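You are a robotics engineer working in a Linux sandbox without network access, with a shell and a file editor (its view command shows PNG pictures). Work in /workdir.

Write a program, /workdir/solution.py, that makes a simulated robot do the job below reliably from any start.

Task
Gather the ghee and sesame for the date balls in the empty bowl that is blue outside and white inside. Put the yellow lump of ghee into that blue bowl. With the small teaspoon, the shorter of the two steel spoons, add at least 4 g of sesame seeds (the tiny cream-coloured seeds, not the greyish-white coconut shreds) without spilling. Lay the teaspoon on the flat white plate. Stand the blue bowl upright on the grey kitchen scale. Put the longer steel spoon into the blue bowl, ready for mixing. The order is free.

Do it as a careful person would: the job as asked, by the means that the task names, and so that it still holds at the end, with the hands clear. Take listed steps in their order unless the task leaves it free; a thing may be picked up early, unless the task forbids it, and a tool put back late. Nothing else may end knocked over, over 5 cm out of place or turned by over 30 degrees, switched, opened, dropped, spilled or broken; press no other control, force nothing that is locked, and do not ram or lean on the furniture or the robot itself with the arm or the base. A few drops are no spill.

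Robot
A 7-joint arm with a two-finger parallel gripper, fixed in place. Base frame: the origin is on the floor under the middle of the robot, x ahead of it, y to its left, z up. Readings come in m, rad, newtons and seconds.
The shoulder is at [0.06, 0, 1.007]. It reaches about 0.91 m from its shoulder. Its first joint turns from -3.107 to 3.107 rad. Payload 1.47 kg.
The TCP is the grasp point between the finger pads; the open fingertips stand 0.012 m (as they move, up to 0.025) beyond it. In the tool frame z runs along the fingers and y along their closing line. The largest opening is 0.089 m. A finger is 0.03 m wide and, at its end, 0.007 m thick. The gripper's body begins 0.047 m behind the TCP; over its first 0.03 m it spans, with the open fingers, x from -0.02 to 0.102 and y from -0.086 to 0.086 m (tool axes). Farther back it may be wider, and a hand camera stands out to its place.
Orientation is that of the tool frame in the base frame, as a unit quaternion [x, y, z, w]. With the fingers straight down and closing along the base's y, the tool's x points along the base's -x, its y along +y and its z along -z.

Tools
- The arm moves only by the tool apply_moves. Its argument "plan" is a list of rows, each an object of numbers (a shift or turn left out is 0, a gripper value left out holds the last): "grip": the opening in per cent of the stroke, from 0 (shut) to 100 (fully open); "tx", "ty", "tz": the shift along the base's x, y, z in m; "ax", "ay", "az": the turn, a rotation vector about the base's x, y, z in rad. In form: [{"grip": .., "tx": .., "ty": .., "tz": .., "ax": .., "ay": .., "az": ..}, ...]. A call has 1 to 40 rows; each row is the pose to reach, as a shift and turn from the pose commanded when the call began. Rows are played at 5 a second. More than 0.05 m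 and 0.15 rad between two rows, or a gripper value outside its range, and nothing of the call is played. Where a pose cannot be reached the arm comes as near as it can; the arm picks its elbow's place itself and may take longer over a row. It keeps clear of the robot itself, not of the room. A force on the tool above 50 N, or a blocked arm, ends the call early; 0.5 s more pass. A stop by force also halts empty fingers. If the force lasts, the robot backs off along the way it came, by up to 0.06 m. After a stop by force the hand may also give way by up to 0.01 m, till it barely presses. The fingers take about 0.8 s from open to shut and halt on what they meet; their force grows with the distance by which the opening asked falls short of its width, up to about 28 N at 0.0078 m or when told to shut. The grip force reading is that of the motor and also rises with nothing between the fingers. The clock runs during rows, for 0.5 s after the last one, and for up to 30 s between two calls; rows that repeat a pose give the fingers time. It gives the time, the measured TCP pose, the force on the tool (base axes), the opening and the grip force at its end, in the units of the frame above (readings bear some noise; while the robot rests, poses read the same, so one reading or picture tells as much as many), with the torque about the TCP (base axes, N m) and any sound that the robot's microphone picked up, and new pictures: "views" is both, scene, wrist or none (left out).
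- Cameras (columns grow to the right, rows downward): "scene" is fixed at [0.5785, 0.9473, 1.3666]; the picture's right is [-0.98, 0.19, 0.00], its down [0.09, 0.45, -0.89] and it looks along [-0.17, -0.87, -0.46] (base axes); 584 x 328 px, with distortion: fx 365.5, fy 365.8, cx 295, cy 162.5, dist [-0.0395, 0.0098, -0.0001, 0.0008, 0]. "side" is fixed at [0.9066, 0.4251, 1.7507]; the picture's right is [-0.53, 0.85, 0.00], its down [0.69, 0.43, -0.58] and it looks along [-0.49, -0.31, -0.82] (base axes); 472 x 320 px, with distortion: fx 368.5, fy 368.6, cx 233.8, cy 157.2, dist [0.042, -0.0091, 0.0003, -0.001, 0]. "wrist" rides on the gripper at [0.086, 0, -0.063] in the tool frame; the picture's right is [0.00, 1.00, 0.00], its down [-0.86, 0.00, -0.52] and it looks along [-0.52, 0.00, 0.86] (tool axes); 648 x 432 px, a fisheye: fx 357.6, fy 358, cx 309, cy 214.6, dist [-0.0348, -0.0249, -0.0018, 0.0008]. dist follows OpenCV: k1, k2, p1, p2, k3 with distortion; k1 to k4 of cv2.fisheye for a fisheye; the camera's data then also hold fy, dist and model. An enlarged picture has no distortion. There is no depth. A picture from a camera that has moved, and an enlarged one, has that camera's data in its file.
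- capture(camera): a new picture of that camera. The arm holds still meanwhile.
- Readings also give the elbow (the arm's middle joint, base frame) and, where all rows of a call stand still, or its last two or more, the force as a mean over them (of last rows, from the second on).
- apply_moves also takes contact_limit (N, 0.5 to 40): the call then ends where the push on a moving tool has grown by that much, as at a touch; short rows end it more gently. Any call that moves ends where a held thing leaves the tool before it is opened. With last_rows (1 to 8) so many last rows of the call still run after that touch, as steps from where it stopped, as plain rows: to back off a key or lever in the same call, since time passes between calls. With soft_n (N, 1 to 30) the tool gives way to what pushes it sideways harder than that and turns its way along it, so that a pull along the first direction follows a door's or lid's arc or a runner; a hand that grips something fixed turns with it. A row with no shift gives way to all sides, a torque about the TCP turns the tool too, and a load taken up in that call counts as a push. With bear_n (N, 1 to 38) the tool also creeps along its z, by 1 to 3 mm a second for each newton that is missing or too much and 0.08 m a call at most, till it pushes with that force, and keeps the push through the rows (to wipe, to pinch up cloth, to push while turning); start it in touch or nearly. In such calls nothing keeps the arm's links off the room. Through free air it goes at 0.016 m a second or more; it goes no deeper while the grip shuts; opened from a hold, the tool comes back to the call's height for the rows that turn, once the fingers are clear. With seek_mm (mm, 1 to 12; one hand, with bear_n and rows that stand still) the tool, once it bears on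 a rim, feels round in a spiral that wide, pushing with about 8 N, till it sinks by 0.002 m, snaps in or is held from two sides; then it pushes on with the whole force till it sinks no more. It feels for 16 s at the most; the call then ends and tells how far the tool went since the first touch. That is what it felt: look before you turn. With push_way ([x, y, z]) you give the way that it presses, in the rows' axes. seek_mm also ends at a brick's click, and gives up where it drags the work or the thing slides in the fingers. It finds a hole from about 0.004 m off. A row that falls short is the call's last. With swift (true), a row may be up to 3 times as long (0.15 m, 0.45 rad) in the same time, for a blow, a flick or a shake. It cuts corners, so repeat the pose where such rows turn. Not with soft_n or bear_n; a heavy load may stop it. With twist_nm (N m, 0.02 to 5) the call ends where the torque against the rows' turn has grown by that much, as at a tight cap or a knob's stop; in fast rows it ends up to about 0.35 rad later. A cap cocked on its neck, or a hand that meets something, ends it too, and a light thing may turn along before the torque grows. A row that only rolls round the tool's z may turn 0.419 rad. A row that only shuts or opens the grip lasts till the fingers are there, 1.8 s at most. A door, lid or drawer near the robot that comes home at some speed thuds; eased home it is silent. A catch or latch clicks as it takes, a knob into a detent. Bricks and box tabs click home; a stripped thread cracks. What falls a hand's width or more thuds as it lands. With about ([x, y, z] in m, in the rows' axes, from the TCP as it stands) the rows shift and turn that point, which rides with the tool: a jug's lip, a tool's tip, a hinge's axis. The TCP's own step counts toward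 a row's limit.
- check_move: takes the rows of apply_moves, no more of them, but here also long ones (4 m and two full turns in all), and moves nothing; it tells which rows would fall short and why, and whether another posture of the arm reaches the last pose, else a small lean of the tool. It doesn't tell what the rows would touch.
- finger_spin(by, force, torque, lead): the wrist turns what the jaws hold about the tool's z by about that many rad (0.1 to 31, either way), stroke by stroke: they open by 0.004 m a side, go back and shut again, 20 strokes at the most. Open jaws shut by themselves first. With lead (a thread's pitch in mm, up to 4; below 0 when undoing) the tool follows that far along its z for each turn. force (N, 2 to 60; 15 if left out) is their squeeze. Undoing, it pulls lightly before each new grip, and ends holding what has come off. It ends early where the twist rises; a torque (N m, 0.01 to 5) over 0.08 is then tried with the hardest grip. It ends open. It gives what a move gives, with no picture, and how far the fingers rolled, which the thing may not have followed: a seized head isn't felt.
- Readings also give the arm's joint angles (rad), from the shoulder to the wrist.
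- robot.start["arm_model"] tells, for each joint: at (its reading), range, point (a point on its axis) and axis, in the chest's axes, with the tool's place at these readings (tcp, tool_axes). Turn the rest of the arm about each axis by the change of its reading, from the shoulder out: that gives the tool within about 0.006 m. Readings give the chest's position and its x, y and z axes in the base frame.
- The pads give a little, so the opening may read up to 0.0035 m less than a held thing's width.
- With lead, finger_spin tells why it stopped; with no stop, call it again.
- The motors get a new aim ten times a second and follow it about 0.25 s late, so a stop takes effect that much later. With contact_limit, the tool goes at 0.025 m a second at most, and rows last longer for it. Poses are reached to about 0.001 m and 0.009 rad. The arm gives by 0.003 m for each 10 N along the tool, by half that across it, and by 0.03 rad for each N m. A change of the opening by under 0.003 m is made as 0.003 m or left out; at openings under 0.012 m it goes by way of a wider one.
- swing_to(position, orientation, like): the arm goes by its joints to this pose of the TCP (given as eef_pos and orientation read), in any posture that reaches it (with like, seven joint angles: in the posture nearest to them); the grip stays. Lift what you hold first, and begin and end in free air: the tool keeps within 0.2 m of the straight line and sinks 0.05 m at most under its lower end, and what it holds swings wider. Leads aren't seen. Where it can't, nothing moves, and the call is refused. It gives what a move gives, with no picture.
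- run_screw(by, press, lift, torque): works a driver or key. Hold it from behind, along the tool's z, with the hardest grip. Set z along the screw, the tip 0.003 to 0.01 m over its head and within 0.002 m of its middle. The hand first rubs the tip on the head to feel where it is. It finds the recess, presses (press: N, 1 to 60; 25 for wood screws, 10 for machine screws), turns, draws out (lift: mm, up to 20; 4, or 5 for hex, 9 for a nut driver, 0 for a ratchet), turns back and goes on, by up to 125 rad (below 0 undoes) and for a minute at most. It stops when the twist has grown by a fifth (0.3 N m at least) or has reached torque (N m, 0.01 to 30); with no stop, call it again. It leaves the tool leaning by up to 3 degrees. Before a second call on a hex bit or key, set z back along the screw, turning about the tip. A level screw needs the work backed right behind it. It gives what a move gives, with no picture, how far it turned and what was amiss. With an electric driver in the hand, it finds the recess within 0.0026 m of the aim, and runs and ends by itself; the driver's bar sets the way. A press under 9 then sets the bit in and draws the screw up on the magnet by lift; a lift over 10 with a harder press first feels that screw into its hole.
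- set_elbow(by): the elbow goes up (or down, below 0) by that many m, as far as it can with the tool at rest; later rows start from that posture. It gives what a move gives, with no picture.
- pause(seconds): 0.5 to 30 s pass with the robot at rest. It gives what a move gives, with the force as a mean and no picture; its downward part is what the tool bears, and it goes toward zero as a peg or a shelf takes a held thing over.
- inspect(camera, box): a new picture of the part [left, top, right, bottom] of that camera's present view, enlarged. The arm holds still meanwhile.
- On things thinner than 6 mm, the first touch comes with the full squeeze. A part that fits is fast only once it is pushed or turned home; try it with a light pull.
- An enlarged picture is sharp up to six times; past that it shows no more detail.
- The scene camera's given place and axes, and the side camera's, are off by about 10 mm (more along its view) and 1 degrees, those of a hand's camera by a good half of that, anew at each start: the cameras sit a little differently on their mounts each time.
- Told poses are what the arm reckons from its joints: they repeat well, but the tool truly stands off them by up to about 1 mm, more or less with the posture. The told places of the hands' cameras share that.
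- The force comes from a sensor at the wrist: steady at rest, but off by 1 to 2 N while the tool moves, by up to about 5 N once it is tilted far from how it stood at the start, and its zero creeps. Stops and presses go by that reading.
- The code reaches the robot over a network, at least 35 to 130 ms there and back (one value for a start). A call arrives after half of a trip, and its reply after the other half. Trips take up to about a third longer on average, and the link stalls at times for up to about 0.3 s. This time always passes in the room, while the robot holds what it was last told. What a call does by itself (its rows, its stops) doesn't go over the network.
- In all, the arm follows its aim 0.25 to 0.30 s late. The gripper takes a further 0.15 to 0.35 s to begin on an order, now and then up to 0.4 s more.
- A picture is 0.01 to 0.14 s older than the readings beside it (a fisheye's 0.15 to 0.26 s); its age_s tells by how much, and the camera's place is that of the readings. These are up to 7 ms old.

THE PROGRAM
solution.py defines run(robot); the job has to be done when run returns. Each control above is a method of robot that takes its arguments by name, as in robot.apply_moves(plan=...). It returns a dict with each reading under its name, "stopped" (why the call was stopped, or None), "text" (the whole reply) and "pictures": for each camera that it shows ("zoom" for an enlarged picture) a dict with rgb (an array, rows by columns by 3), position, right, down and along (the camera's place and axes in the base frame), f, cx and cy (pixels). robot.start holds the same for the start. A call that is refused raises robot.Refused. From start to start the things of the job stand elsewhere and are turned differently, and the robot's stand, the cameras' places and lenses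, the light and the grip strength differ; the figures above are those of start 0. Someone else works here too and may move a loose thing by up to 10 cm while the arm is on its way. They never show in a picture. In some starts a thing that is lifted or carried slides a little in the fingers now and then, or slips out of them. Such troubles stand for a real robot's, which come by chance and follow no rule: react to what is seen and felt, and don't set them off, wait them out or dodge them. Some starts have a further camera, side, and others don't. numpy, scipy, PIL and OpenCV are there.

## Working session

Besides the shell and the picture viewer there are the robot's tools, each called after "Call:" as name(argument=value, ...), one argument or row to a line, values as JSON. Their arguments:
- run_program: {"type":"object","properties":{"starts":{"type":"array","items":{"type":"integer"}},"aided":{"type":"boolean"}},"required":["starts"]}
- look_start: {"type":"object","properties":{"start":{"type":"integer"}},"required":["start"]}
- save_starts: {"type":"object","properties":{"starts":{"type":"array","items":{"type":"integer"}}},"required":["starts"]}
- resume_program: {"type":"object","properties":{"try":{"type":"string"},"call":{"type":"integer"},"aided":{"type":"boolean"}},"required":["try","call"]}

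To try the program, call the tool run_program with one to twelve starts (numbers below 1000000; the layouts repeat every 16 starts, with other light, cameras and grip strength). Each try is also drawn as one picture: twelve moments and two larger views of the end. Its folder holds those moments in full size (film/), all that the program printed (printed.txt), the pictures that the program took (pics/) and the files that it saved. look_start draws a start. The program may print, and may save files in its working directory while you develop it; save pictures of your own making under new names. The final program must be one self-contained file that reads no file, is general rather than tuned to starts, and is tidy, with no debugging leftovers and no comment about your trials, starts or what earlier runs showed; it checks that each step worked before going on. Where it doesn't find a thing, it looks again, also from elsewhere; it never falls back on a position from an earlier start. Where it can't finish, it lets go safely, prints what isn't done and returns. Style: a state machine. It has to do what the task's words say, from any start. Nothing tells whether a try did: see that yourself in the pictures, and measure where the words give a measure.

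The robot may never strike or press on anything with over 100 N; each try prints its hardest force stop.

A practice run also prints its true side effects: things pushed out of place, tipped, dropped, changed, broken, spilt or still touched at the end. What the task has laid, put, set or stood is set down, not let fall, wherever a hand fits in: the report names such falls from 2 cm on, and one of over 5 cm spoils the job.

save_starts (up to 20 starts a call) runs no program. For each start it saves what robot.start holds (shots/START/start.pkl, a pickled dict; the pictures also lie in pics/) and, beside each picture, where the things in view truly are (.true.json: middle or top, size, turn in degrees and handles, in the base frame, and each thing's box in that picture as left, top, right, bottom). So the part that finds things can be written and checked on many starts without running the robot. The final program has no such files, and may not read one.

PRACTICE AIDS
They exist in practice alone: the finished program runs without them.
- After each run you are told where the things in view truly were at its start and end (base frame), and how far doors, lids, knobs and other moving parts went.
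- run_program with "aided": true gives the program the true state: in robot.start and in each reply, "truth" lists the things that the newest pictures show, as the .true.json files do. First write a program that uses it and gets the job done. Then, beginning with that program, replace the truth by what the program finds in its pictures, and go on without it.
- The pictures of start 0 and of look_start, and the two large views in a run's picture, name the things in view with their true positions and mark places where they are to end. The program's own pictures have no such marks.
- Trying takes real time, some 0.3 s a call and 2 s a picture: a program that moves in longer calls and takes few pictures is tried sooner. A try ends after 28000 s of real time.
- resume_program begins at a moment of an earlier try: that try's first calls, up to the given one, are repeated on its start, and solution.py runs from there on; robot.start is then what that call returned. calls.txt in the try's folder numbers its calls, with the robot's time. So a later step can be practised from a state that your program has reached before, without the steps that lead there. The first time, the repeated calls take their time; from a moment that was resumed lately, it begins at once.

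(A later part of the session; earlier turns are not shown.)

```bash
cd /workdir && cat dev/src/80_job.py
```

```text
# ---------------------------------------------------------------- the job

GHEE = "the ghee in the blue bowl"
SESAME = "the sesame in the blue bowl"
TEASPOON = "the teaspoon on the plate"
BOWL = "the blue bowl on the scale"
LONG_SPOON = "the long spoon in the blue bowl"


class Job:
    """The state machine. A state is a method that does one step and returns the next state."""

    TRIES = 8
    MOST_TROUBLES = 45
    SEEDS_WANTED = 5.5
    HEAPED_SPOONFUL = 4.0
    PINCH_GAP = 0.022

    # Places of the teaspoon's tip: along its heading from the bowl's middle, height over the
    # bowl's foot, and the spoon's dip and roll in degrees.
    DIP = ((0.024, 0.078, -4, 0), (-0.018, 0.062, 40, 0), (-0.018, 0.046, 40, 0))
    DIG = ((0.002, 0.026, 38, 0), (0.018, 0.022, 30, 0), (0.028, 0.030, 22, 0),
           (0.028, 0.042, 13, 0), (0.024, 0.060, 3, 0))
    SHED = ((0.020, 0.066, 10, 0), (0.020, 0.076, 0, 8), (0.020, 0.076, 0, -8),
            (0.020, 0.085, -6, 0))
    POUR = ((0.015, 0.105, -6, 0), (0.020, 0.058, 35, 0), (0.000, 0.062, 65, 0))

    def __init__(self, robot):
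        self.robot = robot
        self.arm = Arm(robot)
        self.kin = self.arm.kin
        self.eye = Eye(self.arm)
        self.kitchen = Kitchen(self.eye)
        self.hand = Hand(self.arm, self.eye, self.kitchen)
        self.goals = {GHEE: self.take_ghee, SESAME: self.take_teaspoon,
                      TEASPOON: self.take_teaspoon, BOWL: self.take_bowl,
                      LONG_SPOON: self.take_long_spoon}
        self.goal, self.done, self.tries, self.troubles = None, set(), Counter(), []
        self.seeds_poured, self.scoops = 0.0, 0

    def run(self):
        state = self.survey
        while state:
            try:
                state = state()
            except (Trouble, self.robot.Refused) as trouble:
                print(f"Trouble in {state.__name__}: {trouble}")
                self.troubles.append(state)
                if state == self.give_up:
                    break
                stuck = (self.troubles[-4:] == [self.recover] * 4
                         or len(self.troubles) > self.MOST_TROUBLES)
                state = self.give_up if stuck else self.recover
        missing = [goal for goal in self.goals if goal not in self.done]
        print("Not done: " + "; ".join(missing) if missing else "The job is done.")

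    # -------- choosing and recovering

    def survey(self):
        self.kitchen.survey()
        return self.choose

    def choose(self):
        for goal, state in self.goals.items():
            if goal not in self.done and self.tries[goal] < self.TRIES:
                self.goal = goal
                self.tries[goal] += 1
                return state
        return self.review

    def achieve(self):
        self.done.add(self.goal)
        return self.choose

    def review(self):
        """Look once more at what has been set down; what no longer holds is done again."""
        for goal, holds in ((TEASPOON, self.teaspoon_on_plate), (BOWL, self.bowl_on_scale),
                            (LONG_SPOON, self.long_spoon_in_bowl)):
            if goal in self.done:
                self.done.remove(goal)
                if not holds():
                    return self.choose
                self.done.add(goal)
        return self.withdraw

    def recover(self):
        """With the load still in hand try the step again, else put it back and start afresh."""
        hand, failed = self.hand, self.troubles[-1]
        if not hand.holds_load():
            lost, below = hand.load, hand.load and at_height(hand.load_pose[:3, 3], COUNTER)
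            hand.come_free()
            if lost:
                lost.pose = None
                self.kitchen.seek(lost, below)
            return failed if self.troubles == [self.survey] else self.choose
        if self.troubles[-2:] == [self.recover] * 2:
            hand.put_down_here()
            return self.choose
        self.arm.move(self.kin.raised(self.arm.pose, self.arm.position[2] + 0.03), speed=0.06)
        carrying = (self.put_ghee, self.scoop, self.pour, self.lay_teaspoon, self.put_bowl,
                    self.put_long_spoon)
        if failed in carrying and self.troubles.count(failed) % 3 and self.kitchen.knows_places():
            return failed
        if hand.seeds and self.kitchen.sesame.pose is not None:
            self.tip_into(self.kitchen.sesame)
        hand.put_back()
        return self.choose

    def give_up(self):
        """Set down what is held, without letting it fall, and leave."""
        if self.hand.holds_load():
            self.hand.put_down_here()
        return self.withdraw()

    def withdraw(self):
        self.arm.travel(self.kin.raised(self.arm.pose, COUNTER + 0.3))

    # -------- the ghee

    def take_ghee(self):
        ghee, hand = self.kitchen.ghee, self.hand
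        self.kitchen.locate(self.kitchen.bowl, ghee)
        if self.kitchen.holds(self.kitchen.bowl, ghee, 0.045):
            return self.achieve

        def plan():
            options = []
            for twist, pitch in itertools.product(np.linspace(-1.5, 1.5, 7), (0, 0.25)):
                axes = hand_axes(self.kin.azimuth(ghee.position) + twist, pitch)
                grasp = drawn_back(pose_of(ghee.position + 0.012 * UP, axes), 0.016)
                options.append((0.2 * abs(twist) + 2 * pitch, [drawn_back(grasp, 0.09), grasp]))
            return hand.choose(options, STROKE, [self.kitchen.plate])

        hand.reach_in(hand.approach(ghee, plan), 0.08)
        for gap in np.arange(0.0666, 0.025, -0.0032):
            self.arm.grip(gap)
            if self.arm.squeeze > 2.7:
                break
        else:
            raise Trouble("the fingers found no ghee")
        hand.take(ghee)
        if not hand.holds_load():
            raise Trouble("the ghee did not come up")
        return self.put_ghee

    def put_ghee(self):
        bowl, ghee, hand = self.kitchen.bowl, self.kitchen.ghee, self.hand

        def plan():
            options = []
            for twist in np.linspace(-1.5, 1.5, 7):
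                facing = self.kin.azimuth(bowl.position) + twist
                place = bowl.position + 0.016 * heading(facing) + (bowl.floor + 0.003) * UP
                down = hand.facing(facing, place)
                options.append((abs(twist), [shifted(down, (bowl.height + 0.014) * UP), down]))
            return hand.choose(options, self.arm.gap, [bowl])

        hand.set_down(hand.bring(bowl, plan)[-1], force=2.0)
        hand.let_go()
        if not self.kitchen.rests_on(ghee, bowl, 0.045):
            raise Trouble("the ghee is not in the bowl")
        return self.achieve

    # -------- the spoons

    def spoon_grasps(self, spoon):
        """Pinches of a spoon's handle: whether the camera is on the side of its head, the hand's
        pitch against the spoon, a price for straying from the best pinch, and the poses.

        A spoon may rest rolled to one side. The hand rolls half as far: square enough not to
        turn it over, level enough for both fingertips to reach the handle. A spoon that stands
        on its edge is taken by its faces.
        """
        yaw, dip, roll = angles_of(spoon.pose[:3, :3])
        roll, points = wrap(4 * roll) / 4, hand_points(self.PINCH_GAP)
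        for head_side, pitch, skew, slide in itertools.product(
                (True, False), (0, 0.15, -0.15, 0.3, -0.3, 0.42, -0.42),
                (0, 0.12, -0.12, 0.25, -0.25), (0, -0.12, 0.12, 0.24, 0.32)):
            point = transform(spoon.pose, spoon.spine(spoon.grip_share + slide))
            axes = attitude(yaw, dip, roll / 2 + skew) @ hand_axes(math.pi * (not head_side), pitch)
            grasp = drawn_back(pose_of(point, axes), finger_reach(self.PINCH_GAP) - 0.010)
            hand = transform(grasp, points)
            short = max(np.max(self.kitchen.surface(hand, 0.005) - hand[:, 2]) - 0.002, 0)
            if short < 0.009:
                grasp = drawn_back(grasp, short)
                price = 6 * abs(skew) + 8 * abs(slide) + 200 * max(short - 0.004, 0)
                yield head_side, pitch, price, [drawn_back(grasp, 0.08), grasp]

    def hemmed_in(self, spoon):
        """Whether a spoon lies on the worktop where no good pinch has room or is in reach."""
        return spoon.position[2] < COUNTER + 0.004 and spoon.pose[2, 2] > 0.9 and not any(
            price < 1.2 and self.kin.passes(*poses) for *_, price, poses in self.spoon_grasps(spoon))

    def take_spoon(self, spoon, rate, usable=bool):
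        """Pinch and lift a spoon; `rate` prices the side and the pitch of the hand."""
        hand = self.hand

        def pinch():
            options = [(price + rate(head_side, pitch), poses)
                       for head_side, pitch, price, poses in self.spoon_grasps(spoon)]
            return hand.choose(options, self.PINCH_GAP, self.kitchen.dishes_under(spoon), usable)

        def plan():
            return hand.pressing(spoon) if self.hemmed_in(spoon) else pinch()

        grasp = hand.approach(spoon, plan)
        hemmed_in = self.hemmed_in(spoon)
        if hemmed_in or 0.15 < abs(spoon.pose[2, 1]) < 0.5 and spoon.position[2] < COUNTER + 0.01:
            hand.press(spoon, hemmed_in * hand.way_out(spoon))
            grasp = hand.approach(spoon, pinch)
        hand.reach_in(grasp, self.PINCH_GAP, slack=0.007)
        self.arm.grip(0)
        if not 0.0015 < self.arm.gap < 0.016:
            raise Trouble(f"the fingers missed the {spoon.name}")
        hand.take(spoon)
        if abs(spoon.pose[2, 1]) > 0.7 and hand.holds_load():
            return
        if not hand.holds_spoon_by_edges() or not hand.track_spoon(self.eye.look()):
            raise Trouble(f"the {spoon.name} does not sit well between the fingers")

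    def take_teaspoon(self):
        self.kitchen.locate(self.kitchen.sesame, self.kitchen.bowl, self.kitchen.plate)
        self.take_spoon(self.kitchen.teaspoon, lambda head_side, pitch:
                        abs(pitch - 0.15) + 0.9 * (not head_side or pitch < 0.1))
        for bowl in (self.kitchen.sesame, self.kitchen.bowl):
            if bowl in self.kitchen.dishes_under(self.kitchen.teaspoon):
                self.hand.seeds = True
                self.tip_into(bowl)
        ready = self.goal == SESAME and self.held_for_scooping()
        return self.scoop if ready else self.lay_teaspoon

    def held_for_scooping(self):
        """Whether the spoon's hollow faces the camera and the hand stands as scooping needs."""
        facing, pitch, roll = hand_angles(self.hand.seat[:3, :3].T)
        reach = transform(self.hand.seat, self.hand.load.tip)[0]
        return (self.hand.holds_spoon_by_edges() and abs(facing) < 0.3 and 0.03 < pitch < 0.6
                and abs(roll) < 0.2 and 0.065 < reach < 0.105)

    def spoon_path(self, centre, yaw, lean, places):
        """The tool's poses that take the tip of the held spoon through these places."""
        poses = []
        for along, height, dip, roll in places:
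            axes = attitude(yaw, 0, lean) @ attitude(0, *np.radians([dip, roll]))
            tip = centre + along * heading(yaw) + height * UP
            poses.append(self.hand.holding_at(pose_of(tip - axes @ self.hand.load.tip, axes)))
        return poses

    def scooping_path(self):
        """Scoops run across the line from the robot, each in a lane of its own."""
        sesame, options = self.kitchen.sesame, []
        lane = (0.0, -0.011, 0.011)[self.scoops % 3]
        for side, twist, lean in itertools.product(
                (-1, 1), (1.5, 1.3, 1.7, 1.1), np.arange(0, 0.33, 0.08)):
            yaw = self.kin.azimuth(sesame.position) + side * twist
            centre = sesame.position + lane * heading(yaw + math.pi / 2)
            path = self.spoon_path(centre, yaw, -side * lean, self.DIP + self.DIG + self.SHED)
            turn = abs(wrap(yaw - bearing(self.hand.load_pose[:3, 0])))
            options.append((0.15 * turn + 0.4 * abs(twist - 1.5) + 3 * lean, path))
        return self.hand.choose(options, self.arm.gap, [sesame])

    def scoop(self):
        path = self.hand.bring(self.kitchen.sesame, self.scooping_path)
        if not self.hand.seeds and not self.held_for_scooping():
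            return self.lay_teaspoon
        dip, dig, shed = np.split(np.array(path), [len(self.DIP), -len(self.SHED)])
        self.scoops, self.hand.seeds = self.scoops + 1, True
        self.arm.move(*dip, speed=0.07, turn_speed=0.5)
        if self.arm.feel(*dig, force=9.0, speed=0.02):
            raise Trouble("the teaspoon met something hard")
        for pose in shed:
            self.arm.move(pose, speed=0.06, turn_speed=0.4)
        return self.pour

    def tip_into(self, bowl):
        """Carry the teaspoon level to a bowl and empty it. Returns views from before and after."""
        hand = self.hand
        yaw, lean = bearing(hand.load_pose[:3, 0]), math.asin(hand.load_pose[2, 1])

        def plan():
            centre = bowl.position - 0.6 * self.kitchen.ghee_offset(bowl)
            return hand.choose([(abs(turn), self.spoon_path(centre, yaw + turn, lean, self.POUR))
                                for turn in np.linspace(-0.9, 0.9, 7)], self.arm.gap, [bowl])

        over = plan()[0]
        self.arm.move(self.kin.raised(self.arm.pose, over[2, 3]), over, speed=0.06, turn_speed=0.25)
        before = hand.check_target(bowl)
        path = plan()
        self.arm.move(*path, speed=0.04, turn_speed=0.4)
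        self.arm.move(*path[1::-1], speed=0.1)
        hand.seeds = False
        return before, hand.look_past_load()

    def pour(self):
        """The share of the hollow that the seeds covered gives a low estimate of their grams."""
        views = self.tip_into(self.kitchen.bowl)
        loaded, bare = (self.hand.load.tones(view, view.hand @ self.hand.seat) for view in views)
        covered = np.mean(loaded > 1.25 * bare + 10)
        if covered < 0.35:
            return self.lay_teaspoon
        self.seeds_poured += self.HEAPED_SPOONFUL * covered ** 2
        if self.seeds_poured < self.SEEDS_WANTED:
            return self.scoop
        self.done.add(SESAME)
        self.goal = TEASPOON
        return self.lay_teaspoon

    def lay_teaspoon(self):
        """Lay it across the line from the robot: from there it can be taken for scooping, too."""
        plate, hand = self.kitchen.plate, self.hand

        def plan():
            options = []
            for twist, roll in itertools.product(
                    np.linspace(-2.4, 2.4, 13), (0, 0.3, -0.3, 0.8, -0.8)):
                axes = attitude(self.kin.azimuth(plate.position) + twist, 0, roll)
                down = hand.holding_at(pose_of(plate.position + (plate.floor + 0.001) * UP, axes))
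                lean = math.atan2(apart(down[:3, 2], UP), -down[2, 2])
                turn = pose_error(down, self.arm.pose)[1]
                cost = abs(abs(twist) - 1.6) + 0.1 * turn + 2 * abs(roll) + 10 * max(lean - 0.55, 0)
                options.append((cost, [shifted(down, 0.04 * UP), down]))
            return hand.choose(options, self.arm.gap, [plate])

        hand.set_down(hand.bring(plate, plan)[-1], force=2.5)
        hand.let_go()
        if not self.teaspoon_on_plate():
            raise Trouble("the teaspoon is not on the plate")
        return self.achieve if self.goal == TEASPOON else self.choose

    def teaspoon_on_plate(self):
        return self.kitchen.rests_on(self.kitchen.teaspoon, self.kitchen.plate, 0.035)

    # -------- the bowl

    def take_bowl(self):
        bowl, hand = self.kitchen.bowl, self.hand
        self.kitchen.locate(self.kitchen.scale)

        def plan():
            options = []
            for swing, side in itertools.product(np.linspace(-2, 2, 11), (1, -1)):
                spoke = self.kin.azimuth(bowl.position) + math.pi + swing
                rim = bowl.position + (bowl.radius - 0.0015) * heading(spoke) + bowl.height * UP
                along_wall = hand_axes(spoke + side * math.pi / 2, 0, 0.31 * side)
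                grasp = drawn_back(pose_of(rim, along_wall), -0.004)
                options.append((abs(swing) + 0.1 * side, [drawn_back(grasp, 0.085), grasp]))
            return hand.choose(options, 0.03, [bowl])

        hand.reach_in(hand.approach(bowl, plan), 0.03)
        unloaded = self.arm.reading["ft_force"][2]
        self.arm.grip(0)
        if not 0.003 < self.arm.gap < 0.022:
            raise Trouble("the fingers missed the bowl's rim")
        hand.take(bowl)
        if self.arm.reading["ft_force"][2] > unloaded - 1.2:
            raise Trouble("the bowl did not come up")
        return self.put_bowl

    def put_bowl(self):
        bowl, scale, hand = self.kitchen.bowl, self.kitchen.scale, self.hand

        def plan():
            pan, options = transform(scale.pose, scale.PAN), []
            spoke = bearing(self.arm.position - hand.load_pose[:3, 3])
            for swing in np.linspace(-1, 1, 9):
                turn = self.kin.azimuth(pan) + math.pi + swing - spoke
                upright = attitude(bearing(hand.load_pose[:3, 0]) + turn)
                down = hand.holding_at(pose_of(pan, upright))
                options.append((abs(swing), [shifted(down, 0.025 * UP), down]))
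            return hand.choose(options, self.arm.gap, [bowl, scale])

        hand.set_down(hand.bring(scale, plan)[-1], force=3.0)
        hand.let_go()
        if not self.bowl_on_scale():
            raise Trouble("the bowl is not on the middle of the scale")
        self.kitchen.ghee.pose = bowl.pose
        self.kitchen.spot(self.kitchen.ghee, self.eye.look(), 0.05)
        return self.achieve

    def bowl_on_scale(self):
        return self.kitchen.rests_on(self.kitchen.bowl, self.kitchen.scale, 0.04)

    # -------- the long spoon

    def mixing_places(self, seat):
        """Ways to lean the long spoon in the bowl: tip low on one side, handle over the rim."""
        bowl, spoon, options = self.kitchen.bowl, self.kitchen.long_spoon, []
        for swing, roll in itertools.product(np.linspace(-2.0, 2.0, 11), (0, 0.25, -0.25)):
            yaw = self.kin.azimuth(bowl.position) + math.pi + swing
            axes = attitude(yaw, 0.48, roll)
            tip = bowl.position + 0.04 * heading(yaw) + 0.018 * UP
            down = pose_of(tip - axes @ spoon.tip, axes) @ inverse(seat)
            if transform(down, HAND_UNDERSIDE)[:, 2].min() > bowl.position[2] + bowl.height + 0.012:
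                on_ghee = self.kitchen.ghee_offset(bowl) @ heading(yaw)
                cost = 0.2 * abs(swing) + 2 * abs(roll) + 30 * on_ghee
                options.append((cost, [shifted(down, 0.08 * UP), down]))
        return options

    def take_long_spoon(self):
        spoon = self.kitchen.long_spoon
        self.kitchen.locate(self.kitchen.bowl)
        if self.tries[LONG_SPOON] > 1 and self.long_spoon_in_bowl():
            return self.achieve

        def leads_into_bowl(poses):
            places = self.mixing_places(inverse(poses[-1]) @ spoon.pose)
            return any(self.kin.reaches(*place) for _, place in places)

        self.take_spoon(spoon, lambda head_side, pitch: abs(pitch) + 0.3 * head_side,
                        leads_into_bowl)
        return self.put_long_spoon

    def put_long_spoon(self):
        bowl, hand = self.kitchen.bowl, self.hand

        def plan():
            return hand.choose(self.mixing_places(hand.seat), self.arm.gap, [bowl])

        hand.set_down(hand.bring(bowl, plan)[-1], force=2.0, overshoot=0.004)
        hand.let_go(0.012)
        if not self.long_spoon_in_bowl():
            raise Trouble("the long spoon does not lean in the bowl")
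        return self.achieve

    def long_spoon_in_bowl(self):
        return self.kitchen.leans_in(self.kitchen.long_spoon, self.kitchen.bowl)


def run(robot):
    Job(robot).run()
```

```bash
cd /workdir && cat dev/src/00_head.py dev/src/10_geometry.py dev/src/20_arm.py dev/src/30_view.py
```

```text
"""Gather ghee and sesame in the blue bowl, stand it on the scale and add the mixing spoon.

The job is a state machine (class Job). Every state looks with the hand camera, acts, checks
the result and names the next state. Lengths are in metres and angles in radians; poses are
4 x 4 matrices in the robot's base frame.
"""
import copy
import itertools
import math
from collections import Counter, namedtuple

import cv2
import numpy as np
from scipy.fft import fft2, ifft2
from scipy.ndimage import maximum_filter1d
from scipy.optimize import least_squares
from scipy.spatial.transform import Rotation

COUNTER = 0.900

# The hand, in the tool frame.
STROKE = 0.0889
FINGER_HALF_WIDTH = 0.015
HAND_UNDERSIDE = np.array([(x, y, -0.047) for x in np.linspace(-0.02, 0.102, 5)
                           for y in np.linspace(-1, 1, 5) * (0.075 if x < 0.03 else 0.04)])

UP = np.array([0.0, 0.0, 1.0])


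class Trouble(Exception):
    """A step did not go as planned; the state machine decides what follows."""


# ---------------------------------------------------------------- geometry

def wrap(angle):
    return (angle + math.pi) % (2 * math.pi) - math.pi


def heading(angle):
    return np.array([math.cos(angle), math.sin(angle), 0.0])


def bearing(vector):
    return math.atan2(vector[1], vector[0])


def apart(a, b):
    """Distance between two points as seen from above."""
    return math.hypot(a[0] - b[0], a[1] - b[1])


def at_height(point, z):
    return np.array([point[0], point[1], z])


def rotation(vector):
    return cv2.Rodrigues(np.asarray(vector, float))[0]


def rotation_vector(matrix):
    return Rotation.from_matrix(matrix).as_rotvec()


def attitude(yaw, pitch=0.0, roll=0.0):
    """Axes with x toward the yaw, dipped by the pitch and then rolled about x."""
    return rotation([0, 0, yaw]) @ rotation([0, pitch, 0]) @ rotation([roll, 0, 0])


def angles_of(axes):
    """The yaw, pitch and roll that give these axes."""
    return Rotation.from_matrix(axes).as_euler("ZYX")


def pose_of(position, axes):
    pose = np.eye(4)
    pose[:3, :3], pose[:3, 3] = axes, position
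    return pose


def shifted(pose, shift):
    return pose_of(pose[:3, 3] + shift, pose[:3, :3])


def drawn_back(pose, distance):
    """The tool's pose moved back along its fingers."""
    return shifted(pose, -distance * pose[:3, 2])


def inverse(pose):
    return np.linalg.inv(pose)


def transform(pose, points):
    return np.asarray(points) @ pose[:3, :3].T + pose[:3, 3]


def sweep(poses, points):
    """The points as each of many poses places them."""
    return points @ np.swapaxes(poses[..., :3, :3], -1, -2) + poses[..., None, :3, 3]


def pose_error(a, b):
    """Distance and angle between two poses."""
    turn = rotation_vector(a[:3, :3] @ b[:3, :3].T)
    return np.linalg.norm(a[:3, 3] - b[:3, 3]), np.linalg.norm(turn)


FINGERS_DOWN = np.diag([1.0, -1.0, -1.0])


def hand_axes(facing, pitch=0.0, roll=0.0):
    """Tool axes with the camera's side toward `facing`.

    A positive pitch swings the fingertips toward that side, a positive roll to its left.
    """
    return attitude(facing, -pitch, roll) @ FINGERS_DOWN


def hand_angles(axes):
    """The facing, pitch and roll that give these tool axes."""
    return angles_of(axes @ FINGERS_DOWN) * [1, -1, 1]


def finger_reach(gap):
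    """How far the fingertips stand beyond the TCP; they swing on links of 55 mm."""
    return math.sqrt(0.055 ** 2 - (gap / 2 - 0.009) ** 2) - 0.030


def finger_points(gap, margin=0.0):
    """Corners of the blade and of the link of each finger, in the tool frame."""
    tip, half = finger_reach(gap) + margin, FINGER_HALF_WIDTH + margin
    inner, outer = gap / 2 - margin, gap / 2 + margin
    blade = ((inner, tip), (outer + 0.007, tip), (outer + 0.014, tip - 0.016),
             (outer + 0.016, tip - 0.045), (inner, tip - 0.045))
    link = ((inner, tip - 0.040), (outer + 0.018, tip - 0.036), (0.036 + outer / 2, -0.030),
            (0.045 + outer / 2, -0.047), (inner, -0.047))
    return np.array([[(x, side * y, z) for x in (-half, 0, half) for y, z in profile]
                     for side in (-1, 1) for profile in (blade, link)])


def hand_points(gap):
    """Points along the edges of the fingers and on the underside of the hand."""
    corners = finger_points(gap).reshape(4, 3, 5, 3)
    edges = np.linspace(corners, np.roll(corners, -1, axis=2), 4, endpoint=False)
    return np.vstack([edges.reshape(-1, 3), HAND_UNDERSIDE])


# ---------------------------------------------------------------- the arm

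class Kinematics:
    """Tells which poses the arm reaches with its elbow up and its joints off their ends."""

    FREE = [0, 1, 3, 4, 5, 6]
    LOW = np.array([-1.2, -1.5, 0.0, 0.70, -2.2, 0.20, -2.80])
    HIGH = np.array([1.7, 1.6, 0.0, 2.88, 2.2, 2.90, 2.80])

    def __init__(self, start):
        model = start["arm_model"]
        chest = pose_of(start["chest position"], np.array(start["chest axes"]).T)
        self.zero = np.array(model["at"])
        self.points = transform(chest, model["point"])
        axes = np.array(model["axis"]) @ chest[:3, :3].T
        self.axes = axes / np.linalg.norm(axes, axis=1, keepdims=True)
        tool_axes = Rotation.from_matrix(np.array(model["tool_axes"]).T).as_matrix()
        self.tool = chest @ pose_of(model["tcp"], tool_axes)
        self.shoulder = self.points[0]

    def azimuth(self, point):
        return bearing(np.asarray(point) - self.shoulder)

    def forward(self, joints):
        """The tool's pose and its Jacobian."""
        link, points, axes = np.eye(4), [], []
        for point, axis, angle in zip(self.points, self.axes, joints - self.zero):
            points.append(transform(link, point))
            axes.append(link[:3, :3] @ axis)
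            turn = rotation(axis * angle)
            link = link @ pose_of(point - turn @ point, turn)
        tool = link @ self.tool
        return tool, np.vstack([np.cross(axes, tool[:3, 3] - points).T, np.transpose(axes)])

    def solve(self, pose):
        """Joint angles for a pose, or None where it is out of comfortable reach."""
        wrist = transform(pose, [0, 0, -0.25])
        if np.linalg.norm(wrist - self.shoulder) > 0.73:
            return None
        azimuth = self.azimuth(wrist)
        twist = wrap(azimuth - hand_angles(pose[:3, :3])[0])
        joints = np.array([azimuth, 0.2, 0.0, 1.6, 0.0, 1.2, twist])
        for _ in range(25):
            tool, jacobian = self.forward(joints)
            turn = cv2.Rodrigues(pose[:3, :3] @ tool[:3, :3].T)[0].ravel()
            error = np.r_[pose[:3, 3] - tool[:3, 3], turn]
            if np.abs(error).max() < 3e-4:
                joints[6] = wrap(joints[6])
                return joints if np.all((joints >= self.LOW) & (joints <= self.HIGH)) else None
            free = jacobian[:, self.FREE]
            step = free.T @ np.linalg.solve(free @ free.T + 1e-5 * np.eye(6), error)
            joints[self.FREE] += step * min(1.0, 0.5 / np.abs(step).max())
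            joints[3] = max(joints[3], 0.5)
        return None

    def reaches(self, *poses):
        return all(self.solve(pose) is not None for pose in poses)

    def between(self, start, end, fraction, delay=0.0):
        """A pose on the way, with the hand turning round the side on which the wrist can.

        Its lean changes only after the share of the way that `delay` gives.
        """
        a, b = hand_angles(start[:3, :3]), hand_angles(end[:3, :3])
        for angles, pose in ((a, start), (b, end)):
            azimuth = self.azimuth(pose[:3, 3])
            angles[0] = azimuth + wrap(angles[0] - azimuth)
        if abs(wrap(b[0] - a[0])) < 0.3:
            b[0] = a[0] + wrap(b[0] - a[0])
        position = start[:3, 3] + fraction * (end[:3, 3] - start[:3, 3])
        leaning = max(fraction - delay, 0) / (1 - delay)
        return pose_of(position, hand_axes(*(a + [fraction, leaning, leaning] * (b - a))))

    def passes(self, *poses):
        """Whether the arm can go through these poses one after the other."""
        return self.reaches(*poses) and all(
            self.reaches(self.between(a, b, fraction))
            for a, b in zip(poses, poses[1:]) if pose_error(a, b)[0] + pose_error(a, b)[1] > 0.25
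            for fraction in (0.25, 0.5, 0.75))

    def raised(self, pose, z):
        """The pose lifted to at least this height and drawn in as far as the reach asks."""
        position = at_height(pose[:3, 3], max(z, pose[2, 3]))
        inward = -heading(self.azimuth(position))
        for distance in np.arange(0.0, 0.3, 0.015):
            candidate = pose_of(position + distance * inward, pose[:3, :3])
            if self.reaches(candidate):
                return candidate
        return pose_of(position, pose[:3, :3])


class Arm:
    """Motions in absolute poses on top of the robot's relative rows."""

    ROW_TIME = 0.2
    SWING_HEIGHT = COUNTER + 0.19

    def __init__(self, robot):
        self.robot = robot
        self.reading = robot.start
        self.kin = Kinematics(robot.start)

    @property
    def pose(self):
        axes = Rotation.from_quat(self.reading["orientation"]).as_matrix()
        return pose_of(self.reading["eef_pos"], axes)

    @property
    def position(self):
        return np.array(self.reading["eef_pos"])

    @property
    def gap(self):
        return self.reading["finger_gap"]

    @property
    def squeeze(self):
        return self.reading["grip_force"]

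    def play(self, poses, gap=None, **options):
        """Play one row for each pose. Returns why the motion was stopped, or None."""
        for first in range(0, len(poses), 40):
            origin, rows = self.pose, []
            for pose in poses[first:first + 40]:
                values = np.r_[pose[:3, 3] - origin[:3, 3],
                               rotation_vector(pose[:3, :3] @ origin[:3, :3].T)]
                rows.append(dict(zip(("tx", "ty", "tz", "ax", "ay", "az"), map(float, values))))
                if gap is not None:
                    rows[-1]["grip"] = float(np.clip(100 * gap / STROKE, 0, 100))
            self.reading = self.robot.apply_moves(plan=rows, **options)
            if self.reading["stopped"]:
                return self.reading["stopped"]
        return None

    def rows(self, waypoints, speed, turn_speed):
        """Poses for the rows of one smooth motion from here through the waypoints."""
        samples = [self.pose]
        for end in waypoints:
            start = samples[-1]
            samples += [self.kin.between(start, end, f) for f in np.linspace(0, 1, 9)[1:]]
        steps = np.array([pose_error(a, b) for a, b in zip(samples, samples[1:])])
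        clock = np.r_[0, np.cumsum(np.max(steps / [speed, turn_speed], axis=1) + 1e-6)]
        count = math.ceil(clock[-1] / self.ROW_TIME) + 2
        pace = np.minimum(np.minimum(np.arange(1, count + 1), np.arange(count, 0, -1)), 3)
        index = np.interp(np.cumsum(pace) / pace.sum() * clock[-1], clock, np.arange(len(clock)))
        whole = np.minimum(index.astype(int), len(samples) - 2)
        return [self.kin.between(samples[k], samples[k + 1], i - k) for k, i in zip(whole, index)]

    def move(self, *waypoints, speed=0.2, turn_speed=0.65, gap=None):
        """Go through free air; a stop or a miss of the last pose is trouble."""
        rows = self.rows(waypoints, speed, turn_speed)
        stopped = self.play(rows + rows[-1:], gap)
        if stopped:
            raise Trouble(stopped)
        distance, angle = pose_error(self.pose, waypoints[-1])
        if distance > 0.008 or angle > 0.05:
            raise Trouble("the arm fell short of its aim")

    def feel(self, *waypoints, force=3.0, speed=0.025):
        """Go slowly and stop at a touch. Returns whether something was touched."""
        stopped = self.play(self.rows(waypoints, speed, 0.25), contact_limit=force)
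        if stopped and "left the tool" in stopped:
            raise Trouble(stopped)
        return bool(stopped)

    def grip(self, gap):
        self.play([self.pose] * 2, gap)

    def travel(self, pose, gap=None):
        """Bring the empty hand to a pose by way of the free air above the things."""
        if self.position[2] < self.SWING_HEIGHT - 0.01:
            self.play(self.rows([self.kin.raised(self.pose, self.SWING_HEIGHT)], 0.2, 0.65))
        above = self.kin.raised(pose, self.SWING_HEIGHT)
        joints = self.kin.solve(above)
        if joints is None:
            raise Trouble("the place is out of reach")
        try:
            self.reading = self.robot.swing_to(
                position=above[:3, 3].tolist(), like=joints.tolist(),
                orientation=Rotation.from_matrix(above[:3, :3]).as_quat().tolist())
        except self.robot.Refused:
            self.move(above)
        if self.reading["stopped"]:
            raise Trouble(self.reading["stopped"])
        self.move(pose, gap=gap)


# ---------------------------------------------------------------- pictures

def slope_of(image, blur):
    smooth = cv2.GaussianBlur(image, (0, 0), blur)
    return np.dstack(np.gradient(smooth)[::-1]) * np.float32(blur + 0.5)


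def lookup(image, pixels):
    grid = pixels.astype(np.float32).reshape(-1, pixels.shape[-2], 2)
    values = cv2.remap(image, grid, None, cv2.INTER_LINEAR)
    return values.reshape(pixels.shape[:-1] + image.shape[2:])


class View:
    """One picture of the hand camera; maps between points in the room and its pixels."""

    def __init__(self, picture, hand, gap, mount=np.eye(4), cast=np.ones(3)):
        self.picture, self.hand, self.gap = picture, hand, gap
        self.rgb = (picture["rgb"] / cast).astype(np.float32)
        axes = np.column_stack([picture[name] for name in ("right", "down", "along")])
        self.told = pose_of(picture["position"], Rotation.from_matrix(axes).as_matrix())
        self.pose = self.told @ mount
        self.focal = np.array([picture["f"], picture.get("fy", picture["f"])])
        self.centre = np.array([picture["cx"], picture["cy"]])
        self.fisheye = picture.get("model") == "fisheye"
        self.shade = np.log(self.rgb.mean(axis=2) + 25)
        self.clear = self.clear_pixels()
        for finger in finger_points(gap, margin=0.002):
            self.hide(transform(hand, finger))
        self.slopes = {blur: slope_of(self.shade, blur) for blur in (0.8, 2.0)}

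    def project(self, points):
        local = (np.asarray(points) - self.pose[:3, 3]) @ self.pose[:3, :3]
        across = np.linalg.norm(local[..., :2], axis=-1) + 1e-9
        angle = np.minimum(np.arctan2(across, local[..., 2]), 1.3)
        if self.fisheye:
            radius = angle * np.polyval(np.r_[self.picture["dist"][::-1], 1], angle ** 2)
        else:
            radius = np.tan(angle)
        return self.centre + self.focal * local[..., :2] * (radius / across)[..., None]

    def clear_pixels(self):
        """Where the picture shows the room rather than its own border or the lens's."""
        clear = np.zeros(self.shade.shape, np.float32)
        cv2.circle(clear, tuple(self.centre.astype(int)), int(0.92 * self.focal[0]), 1, -1)
        return cv2.erode(clear, np.ones((5, 5)), borderValue=0)

    def hide(self, points):
        """Pass over the part of the picture that a body round these points covers."""
        pixels = np.clip(self.project(points), -4000, 4000).astype(np.int32)
        cv2.fillConvexPoly(self.clear, cv2.convexHull(pixels), 0)

    def without(self, edges):
        """A copy that passes over these closed lines of the room."""
        view = copy.copy(self)
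        lines = [np.clip(self.project(edge), -4000, 4000).astype(np.int32) for edge in edges]
        view.clear = cv2.polylines(self.clear.copy(), lines, True, 0, 7)
        return view

    def sample(self, image, points):
        """The image's values where these points of the room appear."""
        return lookup(image, self.project(points))

    def sees(self, points):
        return self.sample(self.clear, points) > 0.99

    def colours(self, points):
        """The colours of those points that are in view."""
        return self.sample(self.rgb, points)[self.sees(points)]


class Grid:
    """A level square of points; sampling a view on it gives a picture from straight above."""

    def __init__(self, centre, half, step):
        self.step = step
        offsets = step * np.arange(-round(half / step), round(half / step) + 1)
        x, y = np.meshgrid(offsets, offsets)
        self.points = np.asarray(centre) + np.dstack([x, y, np.zeros_like(x)])


def calibrate(views):
    """The camera's true seat on the hand: the one that makes the views agree on the worktop."""
    centre = np.mean([view.pose[:3, 3] for view in views], axis=0)
    grid = Grid(at_height(centre, COUNTER), 0.5, 0.0015)
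    maps = []
    for view in views:
        shade = view.sample(view.shade, grid.points)
        bright = cv2.dilate(cv2.GaussianBlur(shade, (0, 0), 2), np.ones((7, 7))) > math.log(125)
        steep = np.linalg.norm(grid.points - view.pose[:3, 3], axis=2) < 1.45 * (
            view.pose[2, 3] - COUNTER)
        grain = cv2.GaussianBlur(shade, (0, 0), 1) - cv2.GaussianBlur(shade, (0, 0), 6)
        maps.append((grain, view.sees(grid.points) & steep & ~bright))
    size, play, matches = 13, 13, []
    for a, b in itertools.combinations(range(len(views)), 2):
        shared = cv2.erode((maps[a][1] & maps[b][1]).astype(np.uint8),
                           np.ones((2 * size + 1,) * 2), borderValue=0)
        for row, column in 18 * np.argwhere(shared[::18, ::18]):
            if min(row, column) < size + play or max(row, column) >= len(shared) - size - play:
                continue
            patch = maps[a][0][row - size:row + size + 1, column - size:column + size + 1]
            field = maps[b][0][row - size - play:row + size + play + 1,
                               column - size - play:column + size + play + 1]
            likeness = cv2.matchTemplate(field, patch, cv2.TM_CCOEFF_NORMED)
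            _, best, _, (x, y) = cv2.minMaxLoc(likeness)
            if best > 0.6 and 0 < min(x, y) and max(x, y) < 2 * play:
                shift = [x - play + peak_offset(likeness[y, x - 1:x + 2]),
                         y - play + peak_offset(likeness[y - 1:y + 2, x]), 0]
                point = grid.points[row, column]
                matches.append(((views[a], point), (views[b], point + grid.step * np.array(shift))))
    if len(matches) < 30:
        return None
    told = np.array([[view.told for view, _ in match] for match in matches])
    rays = np.array([[(point - view.pose[:3, 3]) @ view.pose[:3, :3] for view, point in match]
                     for match in matches])

    def mount(values):
        return pose_of(values[:3], rotation(values[3:]))

    def residuals(values):
        cameras = told @ mount(values)
        way = np.einsum("...ij,...j", cameras[..., :3, :3], rays)
        hits = cameras[..., :3, 3] + way * ((COUNTER - cameras[..., 2, 3]) / way[..., 2])[..., None]
        prior = values / [0.03, 0.03, 0.03, 0.05, 0.05, 0.05]
        return np.r_[(hits[:, 0] - hits[:, 1])[:, :2].ravel() / 0.0006, prior]

    fit = least_squares(residuals, np.zeros(6), loss="soft_l1", x_scale=0.01)
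    fit = least_squares(residuals, fit.x, loss="cauchy", x_scale=0.01)
    return mount(fit.x) if np.mean(np.abs(fit.fun) < 2) > 0.6 else None


def peak_offset(three):
    """Where a parabola through three neighbouring values has its top."""
    return 0.5 * (three[0] - three[2]) / min(three[0] - 2 * three[1] + three[2], -1e-9)


def colour_cast(views):
    """How the camera shows white, taken from the lightest surfaces that are not burnt out."""
    colours = np.vstack([view.rgb[::3, ::3].reshape(-1, 3) for view in views])
    colours = colours[colours.max(axis=1) < 245]
    lightness = colours.min(axis=1)
    white = np.median(colours[lightness >= np.percentile(lightness, 96)], axis=0)
    return white / white.mean()
```

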